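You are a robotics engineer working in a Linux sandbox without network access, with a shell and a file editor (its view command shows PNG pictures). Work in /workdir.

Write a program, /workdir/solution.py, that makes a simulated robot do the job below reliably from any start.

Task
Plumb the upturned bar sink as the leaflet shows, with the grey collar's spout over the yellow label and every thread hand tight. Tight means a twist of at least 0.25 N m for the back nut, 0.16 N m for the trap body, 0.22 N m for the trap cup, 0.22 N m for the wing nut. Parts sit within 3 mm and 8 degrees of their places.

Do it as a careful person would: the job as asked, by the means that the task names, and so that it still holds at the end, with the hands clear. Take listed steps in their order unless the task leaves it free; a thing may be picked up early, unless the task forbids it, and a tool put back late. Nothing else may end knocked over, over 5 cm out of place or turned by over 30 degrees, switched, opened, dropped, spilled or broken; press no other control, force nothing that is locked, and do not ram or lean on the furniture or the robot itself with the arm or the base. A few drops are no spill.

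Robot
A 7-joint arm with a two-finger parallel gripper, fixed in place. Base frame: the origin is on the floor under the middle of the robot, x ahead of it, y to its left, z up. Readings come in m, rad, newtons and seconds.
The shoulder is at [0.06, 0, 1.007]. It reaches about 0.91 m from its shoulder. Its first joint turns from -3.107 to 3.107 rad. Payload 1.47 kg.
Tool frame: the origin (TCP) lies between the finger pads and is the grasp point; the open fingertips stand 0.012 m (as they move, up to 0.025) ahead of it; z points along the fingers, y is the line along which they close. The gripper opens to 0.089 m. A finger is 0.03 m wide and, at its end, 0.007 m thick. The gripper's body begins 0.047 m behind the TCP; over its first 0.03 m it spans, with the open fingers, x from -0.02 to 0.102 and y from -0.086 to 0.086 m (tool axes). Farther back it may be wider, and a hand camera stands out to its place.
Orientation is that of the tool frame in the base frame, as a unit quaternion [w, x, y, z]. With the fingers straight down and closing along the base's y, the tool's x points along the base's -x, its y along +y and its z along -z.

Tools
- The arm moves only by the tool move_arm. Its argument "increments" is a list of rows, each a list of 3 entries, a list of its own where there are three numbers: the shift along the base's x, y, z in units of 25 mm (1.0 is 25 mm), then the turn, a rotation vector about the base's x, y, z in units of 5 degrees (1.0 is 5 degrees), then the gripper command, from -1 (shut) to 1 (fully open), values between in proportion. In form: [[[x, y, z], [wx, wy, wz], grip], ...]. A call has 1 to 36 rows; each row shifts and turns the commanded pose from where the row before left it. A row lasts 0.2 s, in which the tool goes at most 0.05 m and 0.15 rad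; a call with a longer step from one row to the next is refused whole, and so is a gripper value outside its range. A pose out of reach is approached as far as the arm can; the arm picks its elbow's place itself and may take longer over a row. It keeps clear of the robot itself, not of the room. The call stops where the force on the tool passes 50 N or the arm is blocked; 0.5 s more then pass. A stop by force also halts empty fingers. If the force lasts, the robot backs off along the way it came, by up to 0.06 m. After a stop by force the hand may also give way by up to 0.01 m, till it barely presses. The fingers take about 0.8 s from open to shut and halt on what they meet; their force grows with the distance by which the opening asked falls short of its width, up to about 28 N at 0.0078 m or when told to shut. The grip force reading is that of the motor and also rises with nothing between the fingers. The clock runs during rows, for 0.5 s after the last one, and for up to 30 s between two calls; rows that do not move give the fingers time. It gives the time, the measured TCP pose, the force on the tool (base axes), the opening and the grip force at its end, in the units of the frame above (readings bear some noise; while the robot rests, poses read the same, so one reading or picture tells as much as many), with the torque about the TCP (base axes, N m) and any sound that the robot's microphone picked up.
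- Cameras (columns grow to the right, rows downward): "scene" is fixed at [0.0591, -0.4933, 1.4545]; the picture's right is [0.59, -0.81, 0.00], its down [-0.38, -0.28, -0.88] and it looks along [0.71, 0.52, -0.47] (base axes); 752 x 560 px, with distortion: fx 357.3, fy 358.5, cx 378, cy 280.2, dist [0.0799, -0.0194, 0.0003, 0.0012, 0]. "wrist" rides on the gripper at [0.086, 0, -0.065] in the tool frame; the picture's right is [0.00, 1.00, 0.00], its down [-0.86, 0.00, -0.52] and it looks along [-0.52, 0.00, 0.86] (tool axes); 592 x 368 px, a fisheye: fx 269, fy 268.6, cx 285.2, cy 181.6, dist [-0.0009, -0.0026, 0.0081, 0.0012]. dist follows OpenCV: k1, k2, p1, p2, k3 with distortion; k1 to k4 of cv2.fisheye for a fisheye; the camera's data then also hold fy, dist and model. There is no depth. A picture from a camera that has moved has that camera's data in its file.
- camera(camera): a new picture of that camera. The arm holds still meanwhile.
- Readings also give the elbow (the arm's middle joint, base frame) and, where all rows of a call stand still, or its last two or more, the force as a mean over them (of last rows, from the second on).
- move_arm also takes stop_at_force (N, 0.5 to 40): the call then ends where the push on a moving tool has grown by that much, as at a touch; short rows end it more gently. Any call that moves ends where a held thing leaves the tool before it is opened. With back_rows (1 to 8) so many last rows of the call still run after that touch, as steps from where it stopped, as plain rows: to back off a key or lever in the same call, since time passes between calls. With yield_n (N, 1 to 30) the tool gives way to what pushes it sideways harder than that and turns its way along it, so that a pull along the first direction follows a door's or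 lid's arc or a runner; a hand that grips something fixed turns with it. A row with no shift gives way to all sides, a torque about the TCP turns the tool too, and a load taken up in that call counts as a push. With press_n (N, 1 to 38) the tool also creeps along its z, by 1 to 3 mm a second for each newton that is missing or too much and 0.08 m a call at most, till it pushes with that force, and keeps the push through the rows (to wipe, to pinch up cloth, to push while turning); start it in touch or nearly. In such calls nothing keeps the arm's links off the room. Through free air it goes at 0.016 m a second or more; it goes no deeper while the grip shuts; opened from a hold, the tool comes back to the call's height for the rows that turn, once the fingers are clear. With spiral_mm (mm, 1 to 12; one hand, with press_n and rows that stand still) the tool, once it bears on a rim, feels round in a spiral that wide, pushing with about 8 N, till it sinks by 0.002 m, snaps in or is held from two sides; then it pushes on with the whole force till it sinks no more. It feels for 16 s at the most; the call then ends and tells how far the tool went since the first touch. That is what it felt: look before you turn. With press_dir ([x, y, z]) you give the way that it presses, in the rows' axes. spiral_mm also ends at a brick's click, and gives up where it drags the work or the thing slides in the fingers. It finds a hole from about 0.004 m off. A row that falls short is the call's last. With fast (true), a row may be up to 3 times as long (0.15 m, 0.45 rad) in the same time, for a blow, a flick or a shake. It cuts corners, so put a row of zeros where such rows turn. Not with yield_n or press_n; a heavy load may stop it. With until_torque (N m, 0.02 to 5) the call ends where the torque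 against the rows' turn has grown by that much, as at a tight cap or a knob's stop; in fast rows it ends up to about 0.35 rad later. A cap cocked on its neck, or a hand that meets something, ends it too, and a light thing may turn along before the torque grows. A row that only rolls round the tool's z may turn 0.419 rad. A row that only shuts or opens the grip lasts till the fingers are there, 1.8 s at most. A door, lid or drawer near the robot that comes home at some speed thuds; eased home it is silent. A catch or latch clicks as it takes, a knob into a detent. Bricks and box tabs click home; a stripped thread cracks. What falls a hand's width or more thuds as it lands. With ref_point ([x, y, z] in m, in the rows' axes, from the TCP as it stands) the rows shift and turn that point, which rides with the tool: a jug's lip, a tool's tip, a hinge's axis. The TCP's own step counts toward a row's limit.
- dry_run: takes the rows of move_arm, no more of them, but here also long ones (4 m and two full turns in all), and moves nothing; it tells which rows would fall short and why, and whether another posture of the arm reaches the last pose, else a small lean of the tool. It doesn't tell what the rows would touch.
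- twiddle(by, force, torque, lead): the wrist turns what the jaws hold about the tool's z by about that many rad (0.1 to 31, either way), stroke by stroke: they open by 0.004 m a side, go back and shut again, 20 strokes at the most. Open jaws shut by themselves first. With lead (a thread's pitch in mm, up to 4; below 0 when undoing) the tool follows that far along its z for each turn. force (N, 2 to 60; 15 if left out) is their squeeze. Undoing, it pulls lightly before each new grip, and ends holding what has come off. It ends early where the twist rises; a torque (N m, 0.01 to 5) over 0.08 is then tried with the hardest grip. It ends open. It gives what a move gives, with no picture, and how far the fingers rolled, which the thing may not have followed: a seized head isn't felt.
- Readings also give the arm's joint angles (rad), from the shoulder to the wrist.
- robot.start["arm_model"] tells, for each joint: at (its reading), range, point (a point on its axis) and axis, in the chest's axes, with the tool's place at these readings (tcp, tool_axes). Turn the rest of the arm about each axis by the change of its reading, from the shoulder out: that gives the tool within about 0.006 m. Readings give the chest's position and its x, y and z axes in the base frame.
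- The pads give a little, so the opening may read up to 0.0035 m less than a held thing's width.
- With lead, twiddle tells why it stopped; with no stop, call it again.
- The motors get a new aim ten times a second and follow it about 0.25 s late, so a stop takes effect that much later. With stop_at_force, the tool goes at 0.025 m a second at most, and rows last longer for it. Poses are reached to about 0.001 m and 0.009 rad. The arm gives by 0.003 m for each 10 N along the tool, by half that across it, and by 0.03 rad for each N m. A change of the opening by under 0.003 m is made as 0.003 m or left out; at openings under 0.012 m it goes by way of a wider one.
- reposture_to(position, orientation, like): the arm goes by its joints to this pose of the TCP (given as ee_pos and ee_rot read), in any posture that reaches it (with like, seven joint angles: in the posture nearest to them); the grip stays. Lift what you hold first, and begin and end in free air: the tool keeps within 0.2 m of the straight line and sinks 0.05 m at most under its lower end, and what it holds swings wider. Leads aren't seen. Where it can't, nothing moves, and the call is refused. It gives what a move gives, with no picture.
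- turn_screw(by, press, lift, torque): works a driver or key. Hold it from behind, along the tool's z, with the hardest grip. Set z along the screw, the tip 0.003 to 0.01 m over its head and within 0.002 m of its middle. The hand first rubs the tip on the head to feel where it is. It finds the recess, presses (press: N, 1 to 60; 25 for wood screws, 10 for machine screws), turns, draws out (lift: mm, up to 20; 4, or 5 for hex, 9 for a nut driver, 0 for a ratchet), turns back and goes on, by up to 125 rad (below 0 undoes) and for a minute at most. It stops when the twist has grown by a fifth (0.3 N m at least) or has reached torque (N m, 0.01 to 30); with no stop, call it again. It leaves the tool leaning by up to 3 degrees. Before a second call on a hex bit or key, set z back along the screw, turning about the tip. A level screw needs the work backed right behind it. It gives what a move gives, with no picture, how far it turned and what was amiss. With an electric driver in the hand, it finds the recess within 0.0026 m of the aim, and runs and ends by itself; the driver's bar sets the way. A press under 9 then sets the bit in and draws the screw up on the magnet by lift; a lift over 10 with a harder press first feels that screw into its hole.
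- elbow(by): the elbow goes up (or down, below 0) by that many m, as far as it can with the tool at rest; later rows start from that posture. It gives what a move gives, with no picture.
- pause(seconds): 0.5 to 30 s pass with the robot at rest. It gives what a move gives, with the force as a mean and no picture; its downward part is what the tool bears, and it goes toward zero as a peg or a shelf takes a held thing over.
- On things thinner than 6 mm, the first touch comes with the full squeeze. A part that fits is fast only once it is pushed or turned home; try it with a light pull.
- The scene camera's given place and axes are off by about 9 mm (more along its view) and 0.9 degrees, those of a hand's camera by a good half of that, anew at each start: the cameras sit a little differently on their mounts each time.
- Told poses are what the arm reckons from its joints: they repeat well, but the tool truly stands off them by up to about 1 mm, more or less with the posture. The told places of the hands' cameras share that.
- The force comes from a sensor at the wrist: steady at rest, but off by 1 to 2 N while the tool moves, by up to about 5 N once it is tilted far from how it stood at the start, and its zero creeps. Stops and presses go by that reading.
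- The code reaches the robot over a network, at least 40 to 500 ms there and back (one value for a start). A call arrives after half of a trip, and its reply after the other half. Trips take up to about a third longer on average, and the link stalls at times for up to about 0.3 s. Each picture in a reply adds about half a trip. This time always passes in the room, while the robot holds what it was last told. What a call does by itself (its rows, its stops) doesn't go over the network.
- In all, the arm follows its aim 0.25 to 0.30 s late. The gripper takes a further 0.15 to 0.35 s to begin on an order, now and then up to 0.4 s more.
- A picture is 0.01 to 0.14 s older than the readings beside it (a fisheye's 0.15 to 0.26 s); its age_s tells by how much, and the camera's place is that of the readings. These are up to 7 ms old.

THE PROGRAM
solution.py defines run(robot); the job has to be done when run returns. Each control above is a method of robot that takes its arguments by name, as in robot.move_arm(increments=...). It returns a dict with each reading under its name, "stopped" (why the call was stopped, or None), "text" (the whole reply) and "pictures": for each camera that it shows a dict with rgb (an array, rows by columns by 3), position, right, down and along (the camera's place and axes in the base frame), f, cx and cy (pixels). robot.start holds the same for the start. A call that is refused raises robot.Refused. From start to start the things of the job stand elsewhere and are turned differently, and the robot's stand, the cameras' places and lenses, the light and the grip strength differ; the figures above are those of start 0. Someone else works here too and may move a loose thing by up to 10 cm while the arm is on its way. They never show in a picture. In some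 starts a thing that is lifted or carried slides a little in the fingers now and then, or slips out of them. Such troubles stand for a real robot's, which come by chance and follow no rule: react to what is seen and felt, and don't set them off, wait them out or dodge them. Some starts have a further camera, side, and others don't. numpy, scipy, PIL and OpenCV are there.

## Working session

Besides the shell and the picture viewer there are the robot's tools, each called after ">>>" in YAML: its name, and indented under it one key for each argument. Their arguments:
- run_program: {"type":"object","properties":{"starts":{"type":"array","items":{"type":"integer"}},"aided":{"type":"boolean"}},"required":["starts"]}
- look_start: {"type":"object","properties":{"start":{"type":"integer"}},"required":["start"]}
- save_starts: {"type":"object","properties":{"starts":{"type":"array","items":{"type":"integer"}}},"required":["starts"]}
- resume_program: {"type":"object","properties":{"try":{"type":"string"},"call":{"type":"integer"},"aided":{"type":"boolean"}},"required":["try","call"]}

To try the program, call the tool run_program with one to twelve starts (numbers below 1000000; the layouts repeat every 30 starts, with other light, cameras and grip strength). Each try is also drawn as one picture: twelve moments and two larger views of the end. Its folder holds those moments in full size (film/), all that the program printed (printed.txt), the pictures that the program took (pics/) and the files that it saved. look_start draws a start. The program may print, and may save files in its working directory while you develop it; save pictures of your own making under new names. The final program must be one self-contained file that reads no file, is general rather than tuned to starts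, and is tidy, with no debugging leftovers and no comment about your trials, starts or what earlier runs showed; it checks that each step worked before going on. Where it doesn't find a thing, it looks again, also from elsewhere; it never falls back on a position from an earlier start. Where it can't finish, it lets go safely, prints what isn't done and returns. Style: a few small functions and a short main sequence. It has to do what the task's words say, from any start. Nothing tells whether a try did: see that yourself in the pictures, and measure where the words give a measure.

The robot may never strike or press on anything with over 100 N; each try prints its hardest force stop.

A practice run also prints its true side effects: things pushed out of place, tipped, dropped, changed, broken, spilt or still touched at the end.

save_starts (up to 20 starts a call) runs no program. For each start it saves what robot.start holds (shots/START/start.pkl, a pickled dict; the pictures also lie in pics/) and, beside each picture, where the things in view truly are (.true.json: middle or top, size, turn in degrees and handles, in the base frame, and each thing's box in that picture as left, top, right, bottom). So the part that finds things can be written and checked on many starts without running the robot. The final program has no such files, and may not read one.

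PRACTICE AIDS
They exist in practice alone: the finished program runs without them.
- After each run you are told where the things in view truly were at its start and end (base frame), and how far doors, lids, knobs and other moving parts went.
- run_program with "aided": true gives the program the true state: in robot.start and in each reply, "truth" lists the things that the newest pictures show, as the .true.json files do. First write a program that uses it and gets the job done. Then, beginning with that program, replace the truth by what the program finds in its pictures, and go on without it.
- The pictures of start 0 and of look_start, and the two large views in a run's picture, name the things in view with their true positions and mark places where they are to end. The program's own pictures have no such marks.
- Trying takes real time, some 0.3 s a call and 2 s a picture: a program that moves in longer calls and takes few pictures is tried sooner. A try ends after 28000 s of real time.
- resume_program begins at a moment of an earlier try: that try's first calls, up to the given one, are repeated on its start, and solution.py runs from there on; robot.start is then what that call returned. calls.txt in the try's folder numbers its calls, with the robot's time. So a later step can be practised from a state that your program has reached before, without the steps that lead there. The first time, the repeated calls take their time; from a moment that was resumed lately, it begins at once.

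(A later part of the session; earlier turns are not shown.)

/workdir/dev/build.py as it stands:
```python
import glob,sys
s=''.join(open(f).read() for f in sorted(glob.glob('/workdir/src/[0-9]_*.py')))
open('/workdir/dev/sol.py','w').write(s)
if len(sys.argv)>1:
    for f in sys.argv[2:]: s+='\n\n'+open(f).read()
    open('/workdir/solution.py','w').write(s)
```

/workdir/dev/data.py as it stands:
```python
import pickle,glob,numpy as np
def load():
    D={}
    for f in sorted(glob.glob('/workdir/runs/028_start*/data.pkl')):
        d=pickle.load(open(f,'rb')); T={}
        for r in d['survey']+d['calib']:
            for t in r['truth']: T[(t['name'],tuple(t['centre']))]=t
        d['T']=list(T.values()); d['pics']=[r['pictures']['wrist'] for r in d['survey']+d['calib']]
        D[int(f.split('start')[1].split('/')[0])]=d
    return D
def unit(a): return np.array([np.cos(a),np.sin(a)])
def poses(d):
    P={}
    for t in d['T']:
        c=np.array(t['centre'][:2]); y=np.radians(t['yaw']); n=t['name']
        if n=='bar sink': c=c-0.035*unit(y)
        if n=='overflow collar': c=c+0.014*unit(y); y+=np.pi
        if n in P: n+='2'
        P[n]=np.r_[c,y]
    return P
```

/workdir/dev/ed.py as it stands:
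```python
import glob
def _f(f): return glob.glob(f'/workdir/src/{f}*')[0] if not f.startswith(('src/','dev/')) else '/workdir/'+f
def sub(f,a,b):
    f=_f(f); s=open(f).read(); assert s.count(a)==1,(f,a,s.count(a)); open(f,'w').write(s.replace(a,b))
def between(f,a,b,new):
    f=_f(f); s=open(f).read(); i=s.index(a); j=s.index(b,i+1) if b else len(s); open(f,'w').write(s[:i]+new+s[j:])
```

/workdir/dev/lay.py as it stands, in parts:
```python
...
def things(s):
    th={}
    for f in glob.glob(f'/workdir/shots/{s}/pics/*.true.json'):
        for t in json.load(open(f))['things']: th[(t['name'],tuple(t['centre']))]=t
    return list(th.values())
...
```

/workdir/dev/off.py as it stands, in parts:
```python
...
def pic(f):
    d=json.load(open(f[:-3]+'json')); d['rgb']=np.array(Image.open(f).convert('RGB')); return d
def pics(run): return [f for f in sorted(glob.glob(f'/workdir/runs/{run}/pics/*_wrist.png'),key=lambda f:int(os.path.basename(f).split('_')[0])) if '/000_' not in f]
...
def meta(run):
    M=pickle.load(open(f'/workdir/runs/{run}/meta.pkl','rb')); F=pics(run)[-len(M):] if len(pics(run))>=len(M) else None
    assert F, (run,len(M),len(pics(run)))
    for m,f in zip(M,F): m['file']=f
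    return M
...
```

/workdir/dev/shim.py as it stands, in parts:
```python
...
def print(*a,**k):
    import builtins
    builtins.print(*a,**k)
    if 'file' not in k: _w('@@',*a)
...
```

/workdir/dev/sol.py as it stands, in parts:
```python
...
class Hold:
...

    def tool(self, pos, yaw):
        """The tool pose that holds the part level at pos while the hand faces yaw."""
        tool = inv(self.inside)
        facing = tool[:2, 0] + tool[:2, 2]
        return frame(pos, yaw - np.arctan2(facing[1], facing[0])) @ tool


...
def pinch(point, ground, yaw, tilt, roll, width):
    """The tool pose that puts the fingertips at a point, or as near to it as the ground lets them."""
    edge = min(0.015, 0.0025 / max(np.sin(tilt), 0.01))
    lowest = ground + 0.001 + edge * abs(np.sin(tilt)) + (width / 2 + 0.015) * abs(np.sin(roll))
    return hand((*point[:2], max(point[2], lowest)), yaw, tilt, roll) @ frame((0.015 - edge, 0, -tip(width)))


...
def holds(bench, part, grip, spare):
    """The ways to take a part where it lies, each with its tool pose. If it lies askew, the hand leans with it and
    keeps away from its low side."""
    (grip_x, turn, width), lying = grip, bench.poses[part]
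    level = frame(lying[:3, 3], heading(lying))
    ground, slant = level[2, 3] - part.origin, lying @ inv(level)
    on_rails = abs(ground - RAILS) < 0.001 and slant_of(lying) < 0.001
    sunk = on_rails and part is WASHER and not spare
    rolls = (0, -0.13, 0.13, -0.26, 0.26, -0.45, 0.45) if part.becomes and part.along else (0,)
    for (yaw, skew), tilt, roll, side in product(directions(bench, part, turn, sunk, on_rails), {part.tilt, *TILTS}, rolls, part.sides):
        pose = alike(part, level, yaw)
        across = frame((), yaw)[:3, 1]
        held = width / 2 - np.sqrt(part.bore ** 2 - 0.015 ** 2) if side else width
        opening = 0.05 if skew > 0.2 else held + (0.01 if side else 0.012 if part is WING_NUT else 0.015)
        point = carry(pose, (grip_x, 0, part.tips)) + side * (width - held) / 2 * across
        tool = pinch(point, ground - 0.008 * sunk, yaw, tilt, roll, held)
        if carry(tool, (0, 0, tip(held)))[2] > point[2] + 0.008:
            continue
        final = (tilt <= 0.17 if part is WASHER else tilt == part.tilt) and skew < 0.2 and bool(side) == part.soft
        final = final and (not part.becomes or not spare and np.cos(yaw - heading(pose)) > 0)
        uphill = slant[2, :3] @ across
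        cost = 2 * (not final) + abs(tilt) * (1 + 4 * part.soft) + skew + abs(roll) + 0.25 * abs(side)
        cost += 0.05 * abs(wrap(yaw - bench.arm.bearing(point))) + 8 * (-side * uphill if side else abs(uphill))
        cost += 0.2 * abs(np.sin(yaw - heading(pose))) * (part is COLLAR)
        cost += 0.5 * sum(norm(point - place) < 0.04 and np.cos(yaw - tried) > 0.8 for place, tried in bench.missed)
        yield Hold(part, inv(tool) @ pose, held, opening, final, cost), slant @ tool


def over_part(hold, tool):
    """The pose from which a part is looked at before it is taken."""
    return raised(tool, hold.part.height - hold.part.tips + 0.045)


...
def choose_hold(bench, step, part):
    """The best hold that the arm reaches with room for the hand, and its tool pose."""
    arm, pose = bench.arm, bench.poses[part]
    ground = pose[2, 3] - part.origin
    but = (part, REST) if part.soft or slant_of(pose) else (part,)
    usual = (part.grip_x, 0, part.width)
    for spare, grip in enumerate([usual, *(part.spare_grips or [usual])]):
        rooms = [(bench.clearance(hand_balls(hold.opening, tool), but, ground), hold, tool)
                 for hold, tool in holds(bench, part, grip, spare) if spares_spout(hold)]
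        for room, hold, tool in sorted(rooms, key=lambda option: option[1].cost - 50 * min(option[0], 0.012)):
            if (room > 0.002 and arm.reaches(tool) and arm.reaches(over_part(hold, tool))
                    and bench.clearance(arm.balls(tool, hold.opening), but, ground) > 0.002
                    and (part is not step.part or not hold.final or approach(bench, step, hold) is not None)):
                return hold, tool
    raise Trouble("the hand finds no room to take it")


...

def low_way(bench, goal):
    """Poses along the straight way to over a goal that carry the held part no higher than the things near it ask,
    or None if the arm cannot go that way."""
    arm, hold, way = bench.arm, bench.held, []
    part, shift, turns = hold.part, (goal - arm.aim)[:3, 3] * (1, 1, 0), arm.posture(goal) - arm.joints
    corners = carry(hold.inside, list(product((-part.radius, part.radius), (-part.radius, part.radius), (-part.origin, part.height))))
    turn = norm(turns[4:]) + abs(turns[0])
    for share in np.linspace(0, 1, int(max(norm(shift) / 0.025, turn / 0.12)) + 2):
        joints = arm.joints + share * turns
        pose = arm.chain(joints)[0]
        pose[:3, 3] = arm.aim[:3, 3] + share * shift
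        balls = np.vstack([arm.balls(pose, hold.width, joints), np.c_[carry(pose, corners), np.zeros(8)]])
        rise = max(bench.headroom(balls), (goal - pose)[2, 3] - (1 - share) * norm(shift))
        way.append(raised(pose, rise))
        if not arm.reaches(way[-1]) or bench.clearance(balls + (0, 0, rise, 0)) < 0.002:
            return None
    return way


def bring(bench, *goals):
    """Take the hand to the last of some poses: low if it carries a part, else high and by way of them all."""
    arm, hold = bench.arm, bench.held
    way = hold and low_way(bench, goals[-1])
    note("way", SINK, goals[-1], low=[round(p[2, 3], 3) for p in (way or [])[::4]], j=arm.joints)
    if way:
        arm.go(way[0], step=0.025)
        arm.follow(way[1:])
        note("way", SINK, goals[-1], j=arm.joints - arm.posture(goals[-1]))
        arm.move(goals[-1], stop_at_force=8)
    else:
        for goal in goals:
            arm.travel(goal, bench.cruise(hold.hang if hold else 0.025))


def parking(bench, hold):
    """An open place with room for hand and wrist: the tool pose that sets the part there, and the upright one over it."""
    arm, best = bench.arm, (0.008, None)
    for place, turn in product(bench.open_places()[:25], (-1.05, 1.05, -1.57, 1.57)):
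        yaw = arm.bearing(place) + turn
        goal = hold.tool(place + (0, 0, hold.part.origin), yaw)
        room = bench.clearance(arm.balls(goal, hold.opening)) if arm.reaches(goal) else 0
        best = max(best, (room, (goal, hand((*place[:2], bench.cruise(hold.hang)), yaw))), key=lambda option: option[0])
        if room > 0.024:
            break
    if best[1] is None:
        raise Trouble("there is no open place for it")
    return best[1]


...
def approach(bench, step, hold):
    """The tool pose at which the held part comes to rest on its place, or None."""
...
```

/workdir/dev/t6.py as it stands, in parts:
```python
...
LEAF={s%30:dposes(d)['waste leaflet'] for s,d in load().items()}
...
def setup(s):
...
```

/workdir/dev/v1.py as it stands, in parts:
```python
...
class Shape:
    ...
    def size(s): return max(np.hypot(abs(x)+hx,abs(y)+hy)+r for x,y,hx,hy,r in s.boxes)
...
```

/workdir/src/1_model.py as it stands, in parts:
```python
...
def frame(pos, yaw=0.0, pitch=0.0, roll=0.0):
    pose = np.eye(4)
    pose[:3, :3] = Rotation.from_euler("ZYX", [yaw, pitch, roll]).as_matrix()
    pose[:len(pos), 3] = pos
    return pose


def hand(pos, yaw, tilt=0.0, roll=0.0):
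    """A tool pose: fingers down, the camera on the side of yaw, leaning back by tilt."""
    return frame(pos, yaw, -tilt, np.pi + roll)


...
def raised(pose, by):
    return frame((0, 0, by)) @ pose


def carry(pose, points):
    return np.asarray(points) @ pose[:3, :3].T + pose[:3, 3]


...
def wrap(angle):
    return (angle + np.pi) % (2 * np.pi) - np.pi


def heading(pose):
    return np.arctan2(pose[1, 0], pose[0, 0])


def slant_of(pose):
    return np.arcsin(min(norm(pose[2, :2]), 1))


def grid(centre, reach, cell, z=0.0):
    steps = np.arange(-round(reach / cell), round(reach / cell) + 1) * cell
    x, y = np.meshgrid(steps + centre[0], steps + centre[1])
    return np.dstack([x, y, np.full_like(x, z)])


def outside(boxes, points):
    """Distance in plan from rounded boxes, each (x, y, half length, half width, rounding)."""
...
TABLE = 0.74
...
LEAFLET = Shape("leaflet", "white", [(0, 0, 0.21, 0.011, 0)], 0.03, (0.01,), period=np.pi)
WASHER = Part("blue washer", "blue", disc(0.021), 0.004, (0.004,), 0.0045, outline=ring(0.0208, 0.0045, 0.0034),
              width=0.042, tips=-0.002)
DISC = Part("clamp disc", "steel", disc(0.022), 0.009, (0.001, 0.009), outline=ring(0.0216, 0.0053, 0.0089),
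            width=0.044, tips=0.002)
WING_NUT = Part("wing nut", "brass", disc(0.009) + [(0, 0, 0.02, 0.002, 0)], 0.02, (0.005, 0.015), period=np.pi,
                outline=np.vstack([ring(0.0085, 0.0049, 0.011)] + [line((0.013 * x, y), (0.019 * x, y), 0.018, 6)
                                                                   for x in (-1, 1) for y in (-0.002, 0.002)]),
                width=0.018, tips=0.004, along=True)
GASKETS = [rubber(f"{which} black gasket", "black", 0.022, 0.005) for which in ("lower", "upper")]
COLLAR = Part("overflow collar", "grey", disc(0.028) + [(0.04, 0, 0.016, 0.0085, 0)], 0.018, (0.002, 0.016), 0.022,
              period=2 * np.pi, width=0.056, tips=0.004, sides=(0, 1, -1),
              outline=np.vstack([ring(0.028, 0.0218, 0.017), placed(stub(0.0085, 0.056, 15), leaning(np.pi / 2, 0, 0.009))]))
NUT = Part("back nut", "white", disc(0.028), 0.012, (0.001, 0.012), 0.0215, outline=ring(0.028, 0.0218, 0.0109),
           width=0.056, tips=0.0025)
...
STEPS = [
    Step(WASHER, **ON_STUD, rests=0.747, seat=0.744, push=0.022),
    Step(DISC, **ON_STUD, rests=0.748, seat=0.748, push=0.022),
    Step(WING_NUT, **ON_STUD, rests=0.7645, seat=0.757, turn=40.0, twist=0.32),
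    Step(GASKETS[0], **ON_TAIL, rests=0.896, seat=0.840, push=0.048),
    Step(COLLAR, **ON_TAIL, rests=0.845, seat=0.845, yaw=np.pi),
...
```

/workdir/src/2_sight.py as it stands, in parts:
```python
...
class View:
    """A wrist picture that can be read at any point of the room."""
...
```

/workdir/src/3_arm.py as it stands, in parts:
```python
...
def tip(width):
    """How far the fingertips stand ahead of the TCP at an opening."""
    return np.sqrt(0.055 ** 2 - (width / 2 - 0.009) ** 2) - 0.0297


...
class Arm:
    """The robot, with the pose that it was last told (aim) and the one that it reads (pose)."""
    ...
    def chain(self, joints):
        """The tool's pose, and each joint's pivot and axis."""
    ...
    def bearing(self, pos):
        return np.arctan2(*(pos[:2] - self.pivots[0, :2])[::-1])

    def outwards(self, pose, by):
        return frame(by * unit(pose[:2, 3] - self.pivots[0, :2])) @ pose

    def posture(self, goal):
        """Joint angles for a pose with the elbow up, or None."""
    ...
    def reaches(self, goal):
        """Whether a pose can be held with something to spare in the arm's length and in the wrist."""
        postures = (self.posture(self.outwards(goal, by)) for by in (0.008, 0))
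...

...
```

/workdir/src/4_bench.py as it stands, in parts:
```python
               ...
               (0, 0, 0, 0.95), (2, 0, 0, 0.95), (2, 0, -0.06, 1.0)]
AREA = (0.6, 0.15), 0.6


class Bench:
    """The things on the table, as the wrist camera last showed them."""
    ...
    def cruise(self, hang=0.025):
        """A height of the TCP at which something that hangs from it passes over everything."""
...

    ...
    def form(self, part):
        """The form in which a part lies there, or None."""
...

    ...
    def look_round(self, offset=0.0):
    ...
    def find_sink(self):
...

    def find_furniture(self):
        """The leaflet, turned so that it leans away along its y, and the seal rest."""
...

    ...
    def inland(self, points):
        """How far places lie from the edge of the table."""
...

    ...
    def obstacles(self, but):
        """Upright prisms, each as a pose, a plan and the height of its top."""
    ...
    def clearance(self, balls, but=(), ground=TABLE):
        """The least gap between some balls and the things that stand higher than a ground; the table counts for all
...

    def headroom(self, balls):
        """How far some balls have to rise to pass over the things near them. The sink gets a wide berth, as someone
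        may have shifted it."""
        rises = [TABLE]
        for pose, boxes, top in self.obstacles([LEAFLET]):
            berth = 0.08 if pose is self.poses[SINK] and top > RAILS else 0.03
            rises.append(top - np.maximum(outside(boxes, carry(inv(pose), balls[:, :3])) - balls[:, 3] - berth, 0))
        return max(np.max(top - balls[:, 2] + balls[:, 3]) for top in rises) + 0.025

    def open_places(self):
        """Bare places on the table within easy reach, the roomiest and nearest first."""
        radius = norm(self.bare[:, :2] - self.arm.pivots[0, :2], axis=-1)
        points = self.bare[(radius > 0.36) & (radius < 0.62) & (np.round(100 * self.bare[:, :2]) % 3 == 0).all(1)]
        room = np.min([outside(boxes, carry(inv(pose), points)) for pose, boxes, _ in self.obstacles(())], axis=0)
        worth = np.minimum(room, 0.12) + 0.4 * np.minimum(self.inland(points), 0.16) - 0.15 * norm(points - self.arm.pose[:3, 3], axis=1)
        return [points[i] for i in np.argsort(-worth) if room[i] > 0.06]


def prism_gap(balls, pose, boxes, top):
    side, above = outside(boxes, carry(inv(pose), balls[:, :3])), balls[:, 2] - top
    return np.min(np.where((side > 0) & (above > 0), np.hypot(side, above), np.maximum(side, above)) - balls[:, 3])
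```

```bash
cd /workdir/dev; cat > p.py <<'E'
from ed import *
sub('5_','if part.soft or slant_of(pose) else','if part.soft or slant_of(pose) > 0.001 else')
E
python3 p.py; python3 build.py; cat > t19.py <<'E'
# low carries on all layouts, from truth
from t6 import *
for s in map(int,sys.argv[1:]):
    b=setup(s); t=time.time(); o=[]; arm=b.arm
    P=grid((0.6,0.15),0.6,0.01,TABLE).reshape(-1,3); b.bare=P[(P[:,0]>0.39)&(P[:,0]<0.9)&(abs(P[:,1]-0.15)<0.55)]
    for st in STEPS:
        for _ in range(3):
            p=b.form(st.part)
            if p is None: break
            try: h,tool=choose_hold(b,st,p)
            except Trouble: o.append('FAIL'); break
            del b.poses[p]; b.held=h; arm.aim=arm.pose=tool; arm.joints=arm.posture(tool); done=h.final and p is st.part
            if done:
                g=raised(approach(b,st,h),st.rim-st.rests+0.045); g=raised(g,b.cruise(0)-g[2,3]) if st.post else g@frame((-0.05,0,0))
            else:
                if h.part.becomes and h.final: h.part,h.inside,h.final=h.part.becomes,h.inside@h.part.laid,False
                g0=parking(b,h)[0]; g=raised(g0,0.045); q=g0@h.inside; 
            w=low_way(b,g)
            if w:
                z=np.array([x[2,3] for x in w])-tool[2,3]; pts=np.array([tool[:3,3]]+[x[:3,3] for x in w]); L=np.cumsum(norm(np.diff(pts,axis=0),axis=1))
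                rows=np.array([between(*a) for a in zip(w,w[1:])]); bad='!' if norm(rows[:,:3],axis=1).max()>0.05 or norm(rows[:,3:],axis=1).max()>0.15 else ''
                o.append(f"{p.name.split()[-1][:3]}{'' if done else '*'}:{100*z[0]:.0f},{100*np.interp(0.15,L,z):.0f},{100*z.max():.0f}/{100*L[-1]:.0f}{bad}")
            else: o.append(f"{p.name.split()[-1][:3]}{'' if done else '*'}:HIGH")
            if done: break
            b.poses[h.part]=frame((*q[:2,3],TABLE+h.part.origin),heading(q))
        b.stack.append(([(st.post,0,0,0,st.part.radius)],st.seat+st.part.height)); b.top=max(b.top,st.rests+st.part.height)
    print(s,*o,round(time.time()-t),flush=True)
E
nproc; for k in "0 1 2 3 4 5 6 7" "8 9 10 11 12 13 14 15" "16 17 18 19 20 21 22" "23 24 25 26 27 28 29"; do OMP_NUM_THREADS=1 python3 t19.py $k > /tmp/o_${k%% *}.txt 2>&1 & done; wait; cat /tmp/o_0.txt /tmp/o_8.txt /tmp/o_16.txt /tmp/o_23.txt
```

```text
2
0 was:3,9,17/28 dis:7,10,18/55 nut:8,8,18/60 gas:3,4,19/49 col:13,13,20/36 gas:3,8,19/42 nut*:3,5,11/38 nut:10,12,20/36 bod*:14,14,14/33 bod*:9,13,14/18 bod:10,10,20/50 sea:3,10,24/49 tub:18,18,26/42 cup:15,15,29/44 11
1 was:11,13,17/47 dis:3,6,18/34 nut:3,10,18/26 gas:6,11,19/40 col*:4,10,18/80 col:7,12,20/39 gas:11,14,19/35 nut*:4,8,18/80 nut:4,11,20/38 bod*:16,16,16/41 bod:7,12,20/46 sea:15,15,24/47 tub:13,15,26/41 cup*:3,6,6/16 cup:7,12,29/51 19
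2 was:4,11,17/23 dis:10,12,18/51 nut:11,13,18/30 gas:3,7,19/46 col*:4,4,11/30 col:11,13,20/46 gas:3,11,19/39 nut:5,8,20/48 bod*:10,11,12/21 bod:6,10,20/44 sea:6,12,24/48 tub:18,18,26/40 cup:21,21,29/45 11
3 was:11,13,17/48 dis:3,10,18/32 nut:13,13,18/31 gas:3,11,19/40 col*:HIGH col:7,10,20/47 gas:8,11,19/37 nut:13,14,20/32 bod*:17,17,17/54 bod:7,10,20/51 sea:14,15,24/46 tub:15,15,26/44 cup:3,11,29/49 11
4 was:11,14,17/47 dis:11,13,18/31 nut*:10,7,10/24 nut:3,9,18/37 gas:5,11,19/39 col*:5,10,18/92 col:6,10,20/58 gas:11,13,19/35 nut*:8,12,18/83 nut:3,10,20/51 bod*:12,10,14/28 bod:7,10,20/46 sea:15,15,24/46 tub:11,14,26/46 cup:4,12,29/47 13
5 was:7,12,17/50 dis:4,11,18/30 nut:12,13,18/30 gas:3,10,19/42 col:11,12,20/38 gas:8,11,19/37 nut*:3,5,17/78 nut:4,11,20/44 bod*:9,9,10/16 bod:5,12,20/44 sea:9,13,24/48 tub:20,20,26/47 cup:10,14,29/45 11
6 was:5,12,17/22 dis:7,10,18/55 nut:13,14,18/36 gas:3,8,19/44 col*:9,7,9/46 col:3,5,20/52 gas:4,11,19/37 nut:5,12,20/38 bod*:14,14,17/28 bod:13,13,20/45 sea:7,13,24/48 tub:13,14,26/47 cup:23,23,29/46 11
7 was:11,14,17/40 dis:12,13,18/47 nut:3,10,18/35 gas:6,11,19/38 col*:4,12,18/68 col:9,13,20/40 gas:11,12,19/34 nut:3,8,20/47 bod*:13,10,13/34 bod:9,10,20/42 sea:15,15,24/45 tub:20,20,26/41 cup:3,9,29/55 11
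8 was:9,12,17/41 dis:13,13,18/48 nut:4,8,18/45 gas:3,11,19/38 col:10,13,20/39 gas:11,12,19/35 nut*:3,4,10/24 nut:11,13,20/43 bod*:15,15,15/33 bod:6,12,20/49 sea:11,14,24/46 tub:9,13,26/50 cup:18,18,29/47 12
9 was:11,12,17/34 dis:3,8,18/51 nut:3,8,18/51 gas:6,11,19/38 col*:3,11,16/74 col:8,8,20/53 gas:12,14,19/34 nut:3,7,20/48 bod*:17,17,17/32 bod:9,12,20/40 sea:14,15,24/47 tub:4,12,26/51 cup:18,18,29/48 11
10 was:11,11,17/33 dis:9,10,18/47 nut:3,8,18/52 gas:3,10,19/41 col:14,15,20/40 gas:8,11,19/37 nut*:3,10,18/75 nut:5,12,20/37 bod*:12,13,16/39 bod:8,12,20/49 sea:12,14,24/46 tub:19,19,26/43 cup:5,12,29/47 12
11 was:9,12,17/49 dis:9,12,18/24 nut:7,8,18/44 gas:4,11,19/39 col:13,13,20/46 gas:11,13,19/36 nut*:HIGH nut:5,8,20/43 bod*:14,13,14/29 bod:7,12,20/44 sea:11,14,24/48 tub:11,14,26/47 cup:3,9,29/51 10
12 was:11,11,17/49 dis:13,13,18/32 nut*:8,6,8/21 nut:3,8,18/40 gas:6,11,19/40 col:13,14,20/36 gas:12,14,19/36 nut:13,13,20/41 bod*:14,14,14/36 bod:8,9,20/53 sea:HIGH tub:14,15,26/46 cup:5,12,29/49 9
13 was:10,11,17/33 dis:3,8,18/43 nut:7,12,18/43 gas:4,11,19/40 col*:7,12,18/54 col:16,16,20/40 gas:11,13,19/37 nut*:3,4,5/16 nut:3,12,20/43 bod*:11,13,16/19 bod:13,13,20/36 sea:11,14,24/49 tub:3,9,26/52 cup:10,14,29/53 12
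14 was:9,12,17/49 dis:4,10,18/26 nut:13,13,18/33 gas:4,11,19/41 col*:3,10,14/44 col:13,14,20/42 gas:11,12,19/37 nut*:10,12,15/47 nut:12,13,20/41 bod*:9,7,13/30 bod:9,8,20/58 sea:12,14,24/48 tub:3,7,26/54 cup:11,14,29/45 18
15 was:11,12,17/48 dis:12,13,18/43 nut:8,12,18/32 gas:6,11,19/39 col*:13,13,18/67 col:6,13,20/38 gas:12,14,19/34 nut*:3,9,18/77 nut:3,11,20/39 bod*:7,8,11/16 bod:3,9,20/48 sea:13,15,24/47 tub:21,21,26/46 cup:10,13,29/51 13
16 was:10,11,17/49 dis:7,5,18/34 nut:6,12,18/28 gas:3,11,19/41 col:13,14,20/38 gas:10,12,19/37 nut*:3,8,17/70 nut:6,12,20/39 bod*:7,10,10/16 bod:5,6,20/51 sea:11,14,24/49 tub:HIGH cup:3,11,29/54 12
17 was:10,11,17/31 dis:4,10,18/34 nut:8,12,18/34 gas:3,9,19/41 col:3,5,20/52 gas:5,11,19/36 nut*:3,6,10/21 nut:10,13,20/39 bod*:HIGH bod:9,10,20/52 sea:10,13,24/44 tub:10,14,26/46 cup:21,21,29/42 10
18 was:12,14,17/46 dis:13,13,18/34 nut*:7,5,7/37 nut:3,8,18/38 gas:8,11,19/38 col*:7,12,19/88 col:5,8,20/50 gas:13,14,19/33 FAIL bod*:14,14,14/29 bod:7,12,20/43 sea:16,16,24/46 tub*:3,3,7/22 tub:8,13,26/48 cup:3,5,29/60 22
19 was:10,11,17/33 dis:8,12,18/34 nut:4,8,18/47 gas:3,11,19/41 col*:7,12,17/63 col:12,13,20/42 gas:10,12,19/37 nut*:3,3,5/20 nut:3,11,20/43 bod*:12,9,12/26 bod:7,10,20/45 sea:HIGH tub:18,18,26/41 cup:8,13,29/53 15
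20 was:11,13,17/48 dis:3,8,18/37 nut*:10,8,10/25 nut:3,8,18/38 gas:7,11,19/39 col*:12,12,17/75 col:5,10,20/49 gas:11,14,19/35 FAIL bod*:10,11,11/21 bod:7,11,20/43 sea:HIGH tub:10,13,26/47 cup:HIGH 21
21 was:11,12,17/37 dis:7,11,18/48 nut:13,13,18/33 gas:4,11,19/38 col*:3,4,5/32 col:4,7,20/49 gas:11,12,19/35 nut*:6,12,18/83 nut:3,8,20/45 bod*:16,16,16/29 bod:13,13,20/36 sea:13,14,24/46 tub*:7,11,14/27 tub:14,15,26/46 cup:3,10,29/54 20
22 was:6,11,17/36 dis:5,8,18/55 nut:10,8,18/48 gas:3,11,19/39 col*:HIGH col:10,12,20/48 gas:10,11,19/37 FAIL bod*:14,13,17/24 bod:11,13,20/37 sea:7,13,24/48 tub:3,10,26/48 cup:16,16,29/44 8
23 was:11,14,17/46 dis:8,7,18/42 nut:8,10,18/27 gas:7,11,19/38 col:13,15,20/37 gas:11,13,19/33 nut:10,12,20/42 bod*:11,10,14/26 bod:11,13,20/43 sea:16,16,24/45 tub:3,8,26/54 cup:10,14,29/46 9
24 was:11,13,17/48 dis:13,13,18/34 nut:11,13,18/32 gas:5,11,19/39 col*:13,13,18/66 col:7,12,20/48 gas:11,12,19/35 nut*:3,9,18/77 nut:4,11,20/39 bod*:14,13,15/33 bod:11,13,20/41 sea:14,15,24/46 tub:3,12,26/51 cup:3,11,29/52 15
25 was:11,12,17/49 dis:5,8,18/32 nut:7,12,18/24 gas:8,11,19/38 col*:HIGH col:6,9,20/54 gas:13,14,19/34 nut*:13,12,18/74 nut:3,8,20/45 bod*:7,9,11/17 bod:6,12,20/44 sea:HIGH tub:HIGH cup:17,17,29/43 14
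26 was:11,13,17/49 dis:8,11,18/25 nut:4,11,18/27 gas:3,11,19/41 col*:9,12,16/60 col:10,12,20/48 gas:10,12,19/38 nut*:6,10,11/45 nut:7,12,20/42 bod*:12,11,12/23 bod:7,10,20/50 sea:HIGH tub:17,17,26/47 cup:3,9,29/53 17
27 dis:8,9,18/28 nut:9,12,18/27 gas:8,11,19/38 col*:7,11,14/76 col:7,8,20/60 gas:13,14,19/34 nut*:3,11,18/87 nut:3,7,20/51 bod*:7,9,10/19 bod:6,12,20/43 sea:HIGH tub:14,15,26/41 cup:7,13,29/47 20
28 was:7,12,17/50 dis:3,6,18/32 nut:10,13,18/25 gas:3,9,19/43 col*:HIGH col:6,13,20/38 gas:6,11,19/39 nut*:11,12,15/60 nut:3,11,20/40 bod*:7,9,9/17 bod:3,11,20/44 sea:HIGH tub:19,19,26/39 cup*:13,13,13/27 cup:11,14,29/49 16
29 was:11,13,17/48 dis:8,6,18/33 nut:15,15,18/39 gas:4,11,19/39 col*:5,12,18/84 col:8,10,20/48 gas:11,12,19/36 nut*:11,12,15/68 nut:3,8,20/47 bod*:17,17,17/55 bod:6,9,20/48 sea:14,15,24/46 tub:9,13,26/44 cup:6,12,29/52 11
```

```bash
cd /workdir/dev; cat > t20.py <<'E'
import glob,re,numpy as np
for d in sorted(glob.glob('/workdir/runs/03[479]*')+glob.glob('/workdir/runs/040*')):
    o=[]
    for l in open(d+'/log.txt'):
        m=re.match(r'## took (.*?)  at \[(.*?)\]',l)
        if m: name=m.group(1); p=np.array(m.group(2).split(),float)
        m=re.match(r'\d+ [\d.]+ \S*set_aside>feel mov \[(.*?)\]',l)
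        if m:
            q=np.array(m.group(1).split(','),float); o.append(f"{name.split()[-1]} {p[0]:.2f},{p[1]:.2f}>{q[0]:.2f},{q[1]:.2f}")
    print(d.split('_')[-1],' | '.join(o))
E
python3 t20.py; cat t13.py | head -30; cp sol.py /tmp/sol_new.py; cat /tmp/src_040/[0-9]_*.py > sol.py; python3 t6.py 18 20 22 | tail -3; python3 build.py
```

```text
start120 nut 0.68,0.46>0.45,0.21 | body 0.70,-0.15>0.57,-0.22 | body 0.57,-0.30>0.56,-0.31
start121 collar 0.53,0.64>0.54,-0.06 | nut 0.41,0.63>0.54,-0.06 | body 0.62,0.17>0.62,-0.07
start124 nut 0.59,-0.07>0.60,-0.18 | collar 0.47,0.59>0.60,-0.18 | nut 0.59,0.49>0.60,-0.18
start132 nut 0.53,-0.12>0.63,-0.18 | body 0.48,-0.03>0.62,-0.16
start138 collar 0.66,0.47>0.45,-0.21 | nut 0.81,0.41>0.51,-0.23 | body 0.57,-0.04>0.53,-0.19
start145 collar 0.78,0.24>0.57,-0.21 | gasket 0.54,0.41>0.45,-0.18
start150 
start151 collar 0.53,0.64>0.54,-0.06 | nut 0.49,0.63>0.48,-0.06 | body 0.62,0.17>0.62,-0.04 | cup 0.78,0.01>0.66,-0.03
start152 
start153 collar 0.72,0.34>0.63,-0.21
start154 nut 0.59,-0.07>0.60,-0.18
start155 
start186 collar 0.73,0.32>0.54,-0.39 | body 0.48,-0.19>0.50,-0.33
start187 collar 0.61,0.50>0.36,-0.24 | body 0.51,-0.11>0.41,-0.22
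start188 
start189 collar 0.70,0.36>0.42,-0.33 | body 0.45,-0.10>0.47,-0.22
start190 
start191 nut 0.73,0.36>0.57,-0.18 | body 0.40,-0.06>0.54,-0.16
start192 
start193 collar 0.72,0.35>0.39,-0.18 | body 0.54,-0.15>0.42,-0.13
start194 
start195 
start196 
start218 nut 0.71,0.45>0.36,0.54
# offline survey: first look round of normal runs; lost search in 038
from off import *
import time
class R:
    def __init__(s,st): s.start=st
def bench_for(run,M):
    st=pickle.load(open('/workdir/shots/0/start.pkl','rb')); b=Bench(Arm(R(st))); b.mount[:]=M[-1]['mount']; b.mount[0]+=1e-9
    b.arm.travel=lambda *a,**k:None; b.look=lambda: View(pic(b.todo[len(b.views)]['file']),b.mount); return b
def errs(b,M,only=None):
    T={}
    for m in M:
        for t in m['truth']: T[t['name'],round(t['centre'][0]*30),round(t['centre'][1]*30)]=t
    o=[]
    for sh,p in b.poses.items():
        if sh in (SINK,REST,LEAFLET) or only and sh.name!=only.name: continue
        c=[t for t in T.values() if t['name'] in sh.name]
        if not c: o.append(sh.name+' ?'); continue
        mid=p[:2,3]; t=min(c,key=lambda t:norm(t['centre'][:2]-mid)); e=1000*norm(t['centre'][:2]-mid)
        f=next(f.index(sh) for f in FORMS.values() if sh in f)
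        if only or e>(25 if len(sh.boxes)>1 else 7): o.append(f"{sh.name.split()[-1]}[{f}] tilt{t['tilt']} e{e:.0f} z{p[2,3]-sh.origin:.3f} at{np.round(t['centre'],2)}")
    return o
for run in sys.argv[1:]:
    if run[:3]!='038':
        M=pickle.load(open(f'/workdir/runs/{run}/meta.pkl','rb')); 
        for m,f in zip(M,pics(run)): m['file']=f
        b=bench_for(run,M); b.todo=M[:7]; sc={}
        sol.note=lambda tag,sh,p,**k: sc.__setitem__(sh.name,k.get('score'))
        b.survey(0,None); print(run,len(b.poses),errs(b,M[:7]),'wing',round(sc['wing nut'],2),flush=True)
    else:
        M=pickle.load(open(f'/workdir/runs/{run}/meta.pkl','rb')); F=pics(run)
18 wash/0/10>8 disc/0/56>13 nut*/5/27 gaskW/0/39>174 coll*/15/24 gaskW/0/34>174 back nut FAIL body/0/55 sealW/0/86>227 tube*/22/76 cup/0/102>259 5
20 wash/0/11>8 disc/0/39>13 nut*/10/10 gaskW/0/38>187 coll*/22/59 gaskW/0/48>187 back nut FAIL body/0/34 sealW/0/87>237 tube/0/84>234 cup/0/61>252 5
22 wash/0/10>8 disc/0/24>13 nut/0/16>1 gaskW/0/32>214 coll*/15/45 gaskW/0/39>218 back nut FAIL body/0/17 sealW/0/87>262 tube/0/77>264 cup/0/73>278 5
```

```bash
cd /workdir/dev; cat > t.py <<'E'
from t6 import *
print(sorted(LEAF))
for s in (18,20,22):
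    b=setup(s); print(s,np.round(b.poses[LEAFLET][:2,3],2),round(heading(b.poses[LEAFLET]),2),np.round(b.poses[NUT][:2,3],3))
    print([ (t['name'],t['centre'],t['yaw']) for t in things(s) if 'leaf' in t['name']])
E
python3 t.py; cat lay.py | head -20; python3 - <<'E'
import pickle,glob,numpy as np
for d in sorted(glob.glob('/workdir/runs/03[2479]*')+glob.glob('/workdir/runs/040*')):
    M=pickle.load(open(d+'/meta.pkl','rb')); P=M[-1]['poses']; k=[k for k in P if 'leaflet' in k]
    if k: p=P[k[0]]; print(int(d.split('start')[-1])%30,np.round(p[:2,3],2),round(np.arctan2(p[1,0],p[0,0]),2),end='; ')
E
```

```text
[0, 2, 3, 7, 8, 11, 15, 17, 21, 25, 28, 29]
18 [0.95 0.2 ] -1.57 [0.812 0.415]
[]
20 [0.95 0.2 ] -1.57 [0.639 0.642]
[]
22 [0.95 0.2 ] -1.57 [0.769 0.479]
[]
import json,glob,pickle,numpy as np,cv2
from PIL import Image
def things(s):
    th={}
    for f in glob.glob(f'/workdir/shots/{s}/pics/*.true.json'):
        for t in json.load(open(f))['things']: th[(t['name'],tuple(t['centre']))]=t
    return list(th.values())
if __name__=='__main__':
  W=np.full((5*330,6*330,3),255,np.uint8); names=set()
  for s in range(30):
    d=pickle.load(open(f'/workdir/shots/{s}/start.pkl','rb'))
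    m=np.full((330,330,3),235,np.uint8); f=lambda p:(int(165-p[1]*220),int(300-p[0]*220))
    sh=np.array(d['chest position'])+d['arm_model']['point'][0]
    cv2.circle(m,f(sh),int(.72*220),(200,200,200)); cv2.circle(m,f(sh),4,(0,0,0))
    for t in things(s):
        names.add(t['name']); a=np.radians(t['yaw']); u=np.array([np.cos(a),np.sin(a)]); v=np.array([-u[1],u[0]]); c=np.array(t['centre'][:2]); sx,sy=t['size'][0]/2,t['size'][1]/2
        col={'bar sink':(90,90,90),'trap body':(255,0,255),'trap cup':(0,160,0),'overflow collar':(0,200,200),'back nut':(255,128,0),'red seal':(255,0,0),'blue washer':(0,0,255),'dip tube':(120,0,200),'wing nut':(160,140,0)}.get(t['name'],(0,0,0))
        cv2.polylines(m,[np.array([f(c+i*sx*u+j*sy*v) for i,j in((1,1),(1,-1),(-1,-1),(-1,1))])],True,col)
        if t['name'] in('bar sink','trap body'): cv2.line(m,f(c),f(c+u*sx),col)
    cv2.putText(m,f"{s} sh={np.round(sh,2).tolist()}",(3,14),0,.45,(0,0,0))
12 [0.76 0.17] -1.59; 18 [0.82 0.05] -1.49; 20 [0.82 0.17] -1.54; 25 [0.88 0.23] -1.74; 27 [0.77 0.11] -1.44; 0 [0.89 0.14] -1.79; 1 [0.77 0.31] -1.64; 4 [0.78 0.13] -1.64; 0 [0.89 0.15] -1.79; 1 [0.77 0.29] -1.64; 4 [0.78 0.14] -1.64; 12 [0.76 0.17] -1.59; 18 [0.82 0.05] -1.49; 25 [0.88 0.23] -1.74; 0 [0.88 0.14] -1.79; 1 [0.77 0.31] -1.64; 2 [0.68 0.16] -1.64; 3 [0.82 0.19] -1.49; 4 [0.78 0.13] -1.64; 5 [0.78 0.15] -1.79; 6 [0.84 0.21] -1.49; 7 [0.77 0.25] -1.59; 8 [0.77 0.1 ] -1.44; 9 [0.83 0.16] -1.49; 10 [0.76 0.11] -1.89; 11 [0.83 0.1 ] -1.49; 12 [0.76 0.16] -1.59; 13 [0.85 0.19] -1.34; 14 [0.78 0.22] -1.84; 15 [ 0.86 -0.01] -1.49; 16 [0.82 0.14] -1.49; 8 [0.77 0.1 ] -1.44; 
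```

```bash
cd /workdir/dev; cat > t.py <<'E'
from t6 import *
for s in (18,20,22,25,10):
    b=setup(s); a=b.arm
    for p in (COLLAR,WASHER,DISC,WING_NUT,*GASKETS): b.poses.pop(p,None)
    print(s,'shoulder',np.round(a.pivots[1],3),'r',round(norm(b.poses[NUT][:2,3]-a.pivots[0,:2]),3))
    H=[(h,t) for h,t in holds(b,NUT,(0,0,NUT.width),0) if abs(wrap(heading(t)-a.bearing(t[:3,3])))<0.05]
    for h,t in H:
        print('  tilt',round(np.arccos(-t[2,2]),2),a.reaches(t),a.reaches(over_part(h,t)),[None if j is None else np.round(j[[3,5]],2).tolist() for j in (a.posture(t),a.posture(a.outwards(t,0.008)),a.posture(over_part(h,t)),a.posture(a.outwards(over_part(h,t),0.008)))])
E
python3 t.py | grep -v "False False \[None, None, None, None"
```

```text
18 shoulder [0.06  0.    1.007] r 0.859
20 shoulder [0.06  0.    1.007] r 0.864
22 shoulder [0.06  0.    1.007] r 0.856
  tilt 0.62 False False [None, None, [0.55, 0.61], None]
25 shoulder [ 0.06  -0.     1.007] r 0.785
  tilt 0.27 False False [[0.61, 0.95], None, [0.59, 1.04], None]
  tilt 0.38 True True [[0.97, 0.65], [0.87, 0.69], [0.97, 0.73], [0.88, 0.77]]
  tilt 0.5 True True [[1.18, 0.39], [1.11, 0.43], [1.2, 0.47], [1.13, 0.5]]
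  tilt 0.62 True True [[1.33, 0.16], [1.27, 0.19], [1.36, 0.24], [1.3, 0.27]]
10 shoulder [0.06  0.    1.007] r 0.783
  tilt 0.27 False False [[0.66, 0.92], None, [0.65, 1.01], None]
  tilt 0.38 True True [[0.99, 0.64], [0.9, 0.68], [1.0, 0.72], [0.91, 0.76]]
  tilt 0.5 True True [[1.2, 0.39], [1.13, 0.42], [1.22, 0.47], [1.15, 0.5]]
  tilt 0.62 True True [[1.34, 0.16], [1.29, 0.18], [1.37, 0.24], [1.32, 0.26]]
```

```bash
cd /workdir/dev; cat > p.py <<'E'
from ed import *
sub('5_','''        tool = pinch(point, ground - 0.008 * sunk, yaw, tilt, roll, held)
        if carry(tool, (0, 0, tip(held)))[2] > point[2] + 0.008:
            continue
''','''        lowest = ground - 0.008 * sunk + (held / 2 + 0.015) * abs(np.sin(roll))
        if lowest > point[2] + 0.007:
            continue
        tool = pinch(point, lowest, yaw, tilt, roll, held)
''')
sub('5_','''    lowest = ground + 0.001 + edge * abs(np.sin(tilt)) + (width / 2 + 0.015) * abs(np.sin(roll))
''','''    lowest = ground + 0.001 + edge * abs(np.sin(tilt))
''')
between('4_','    def headroom(self','def prism_gap','''    def headroom(self, balls):
        """How far some balls have to rise to pass over the things near them, with a ramp before each."""
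        tops = [TABLE]
        for pose, boxes, top in self.obstacles([LEAFLET]):
            side = outside(boxes, carry(inv(pose), balls[:, :3])) - balls[:, 3]
            tops.append(top - RAMP * np.maximum(side - 0.035, 0))
        return max(np.max(top - balls[:, 2] + balls[:, 3]) for top in tops) + 0.022

    def open_places(self):
        """Bare places on the table that the upright hand reaches; first those that are near, roomy and off the edge."""
        radius = norm(self.bare[:, :2] - self.arm.pivots[0, :2], axis=-1)
        points = self.bare[(radius > 0.36) & (radius < 0.68) & (np.round(100 * self.bare[:, :2]) % 3 == 0).all(1)]
        room = np.min([outside(boxes, carry(inv(pose), points)) for pose, boxes, _ in self.obstacles(())], axis=0)
        worth = np.minimum(room, 0.1) + 0.4 * np.minimum(self.inland(points), 0.2) - 0.2 * norm(points - self.arm.pose[:3, 3], axis=1)
        return [points[i] for i in np.argsort(-worth) if room[i] > 0.055]


''')
sub('4_','''AREA = (0.6, 0.15), 0.6
''','''AREA = (0.6, 0.15), 0.6
RAMP = 1.5          # rise over run of a carried part's way
''')
sub('5_','''    def tool(self, pos, yaw):''','''    def corners(self, tool):
        """The corners of the part at a tool pose, as balls of no size."""
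        points = [(x + ahead * (half_x + rounding), y + aside * (half_y + rounding), z) for x, y, half_x, half_y, rounding in self.part.boxes
                  for ahead, aside, z in product((-1, 1), (-1, 1), (-self.part.origin, self.part.height))]
        return np.c_[carry(tool @ self.inside, points), np.zeros(len(points))]

    def tool(self, pos, yaw):''')
between('5_','def low_way(','def bring(','''def low_way(bench, goal):
    """Poses along the straight way to over a goal that carry the held part no higher than the things near it ask,
    or None if the arm cannot go that way."""
    arm, hold, way = bench.arm, bench.held, []
    shift, turns = (goal - arm.aim)[:3, 3] * (1, 1, 0), arm.posture(goal) - arm.joints
    for share in np.linspace(0, 1, int(max(norm(shift) / 0.018, (norm(turns[4:]) + abs(turns[0])) / 0.1)) + 2):
        joints = arm.joints + share * turns
        pose = arm.chain(joints)[0]
        pose[:3, 3] = arm.aim[:3, 3] + share * shift
        balls = np.vstack([arm.balls(pose, hold.width, joints), hold.corners(pose)])
        rise = max(bench.headroom(balls), (goal - pose)[2, 3] - RAMP * (1 - share) * norm(shift))
        way.append(raised(pose, rise))
        if not arm.reaches(way[-1]) or bench.clearance(balls + (0, 0, rise, 0)) < 0.002:
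            return None
    return way


''')
between('5_','    for place, turn in product(bench.open_places()','    if best[1] is None','''    for place, turn in product(bench.open_places()[:100], (-1.05, 1.05, -1.57, 1.57)):
        yaw = arm.bearing(place) + turn
        goal = hold.tool(place + (0, 0, hold.part.origin), yaw)
        room = bench.clearance(np.vstack([arm.balls(goal, hold.opening), hold.corners(goal)])) if arm.reaches(goal) else 0
        best = max(best, (room, (goal, hand((*place[:2], bench.cruise(hold.hang)), yaw))), key=lambda option: option[0])
        if room > 0.02:
            break
''')
E
python3 p.py; python3 build.py; cat > t21.py <<'E'
# store bare table and leaflet of each layout seen in runs
from off import *
class R:
    def __init__(s,st): s.start=st
out={}
for d in sorted(glob.glob('/workdir/runs/03[2479]*')+glob.glob('/workdir/runs/040*')+glob.glob('/workdir/runs/028*')):
    run=d.split('/')[-1]; s=int(run.split('start')[-1])%30; F=pics(run)[:7]
    if len(F)<7: continue
    b=Bench(Arm(R(pickle.load(open('/workdir/shots/0/start.pkl','rb'))))); b.arm.travel=lambda *a,**k:None; b.look=lambda: View(pic(F[len(b.views)]),b.mount)
    b.look_round(); b.find_sink(); b.find_furniture(); out[s]=(b.bare,b.poses[LEAFLET])
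pickle.dump(out,open('tables.pkl','wb')); print(sorted(out))
for s in sorted(out): print(s,np.round(out[s][0].min(0)[:2],2),np.round(out[s][0].max(0)[:2],2),end=' | ')
E
python3 t21.py
```

```text
[0, 1, 2, 3, 4, 5, 6, 7, 8, 9, 10, 11, 12, 13, 14, 15, 16, 17, 18, 20, 21, 25, 27, 28, 29]
0 [ 0.44 -0.45] [1.11 0.75] | 1 [ 0.33 -0.34] [1.03 0.75] | 2 [ 0.34 -0.45] [1.03 0.75] | 3 [ 0.38 -0.45] [1.07 0.75] | 4 [ 0.34 -0.39] [1.02 0.75] | 5 [ 0.34 -0.45] [1.03 0.75] | 6 [ 0.44 -0.45] [1.11 0.69] | 7 [ 0.34 -0.45] [1.03 0.75] | 8 [ 0.34 -0.45] [1.03 0.75] | 9 [ 0.39 -0.45] [1.06 0.69] | 10 [ 0.34 -0.39] [1.01 0.75] | 11 [ 0.38 -0.45] [1.06 0.75] | 12 [ 0.34 -0.39] [1.03 0.75] | 13 [ 0.39 -0.45] [1.06 0.75] | 14 [ 0.34 -0.34] [1.02 0.75] | 15 [ 0.44 -0.45] [1.12 0.69] | 16 [ 0.39 -0.45] [1.06 0.75] | 17 [ 0.34 -0.45] [1.02 0.69] | 18 [ 0.43 -0.45] [1.1  0.75] | 20 [ 0.39 -0.35] [1.07 0.75] | 21 [ 0.49 -0.45] [1.2  0.69] | 25 [ 0.43 -0.39] [1.11 0.75] | 27 [ 0.38 -0.39] [1.04 0.75] | 28 [ 0.43 -0.45] [1.09 0.75] | 29 [ 0.43 -0.45] [1.12 0.69] | 
```

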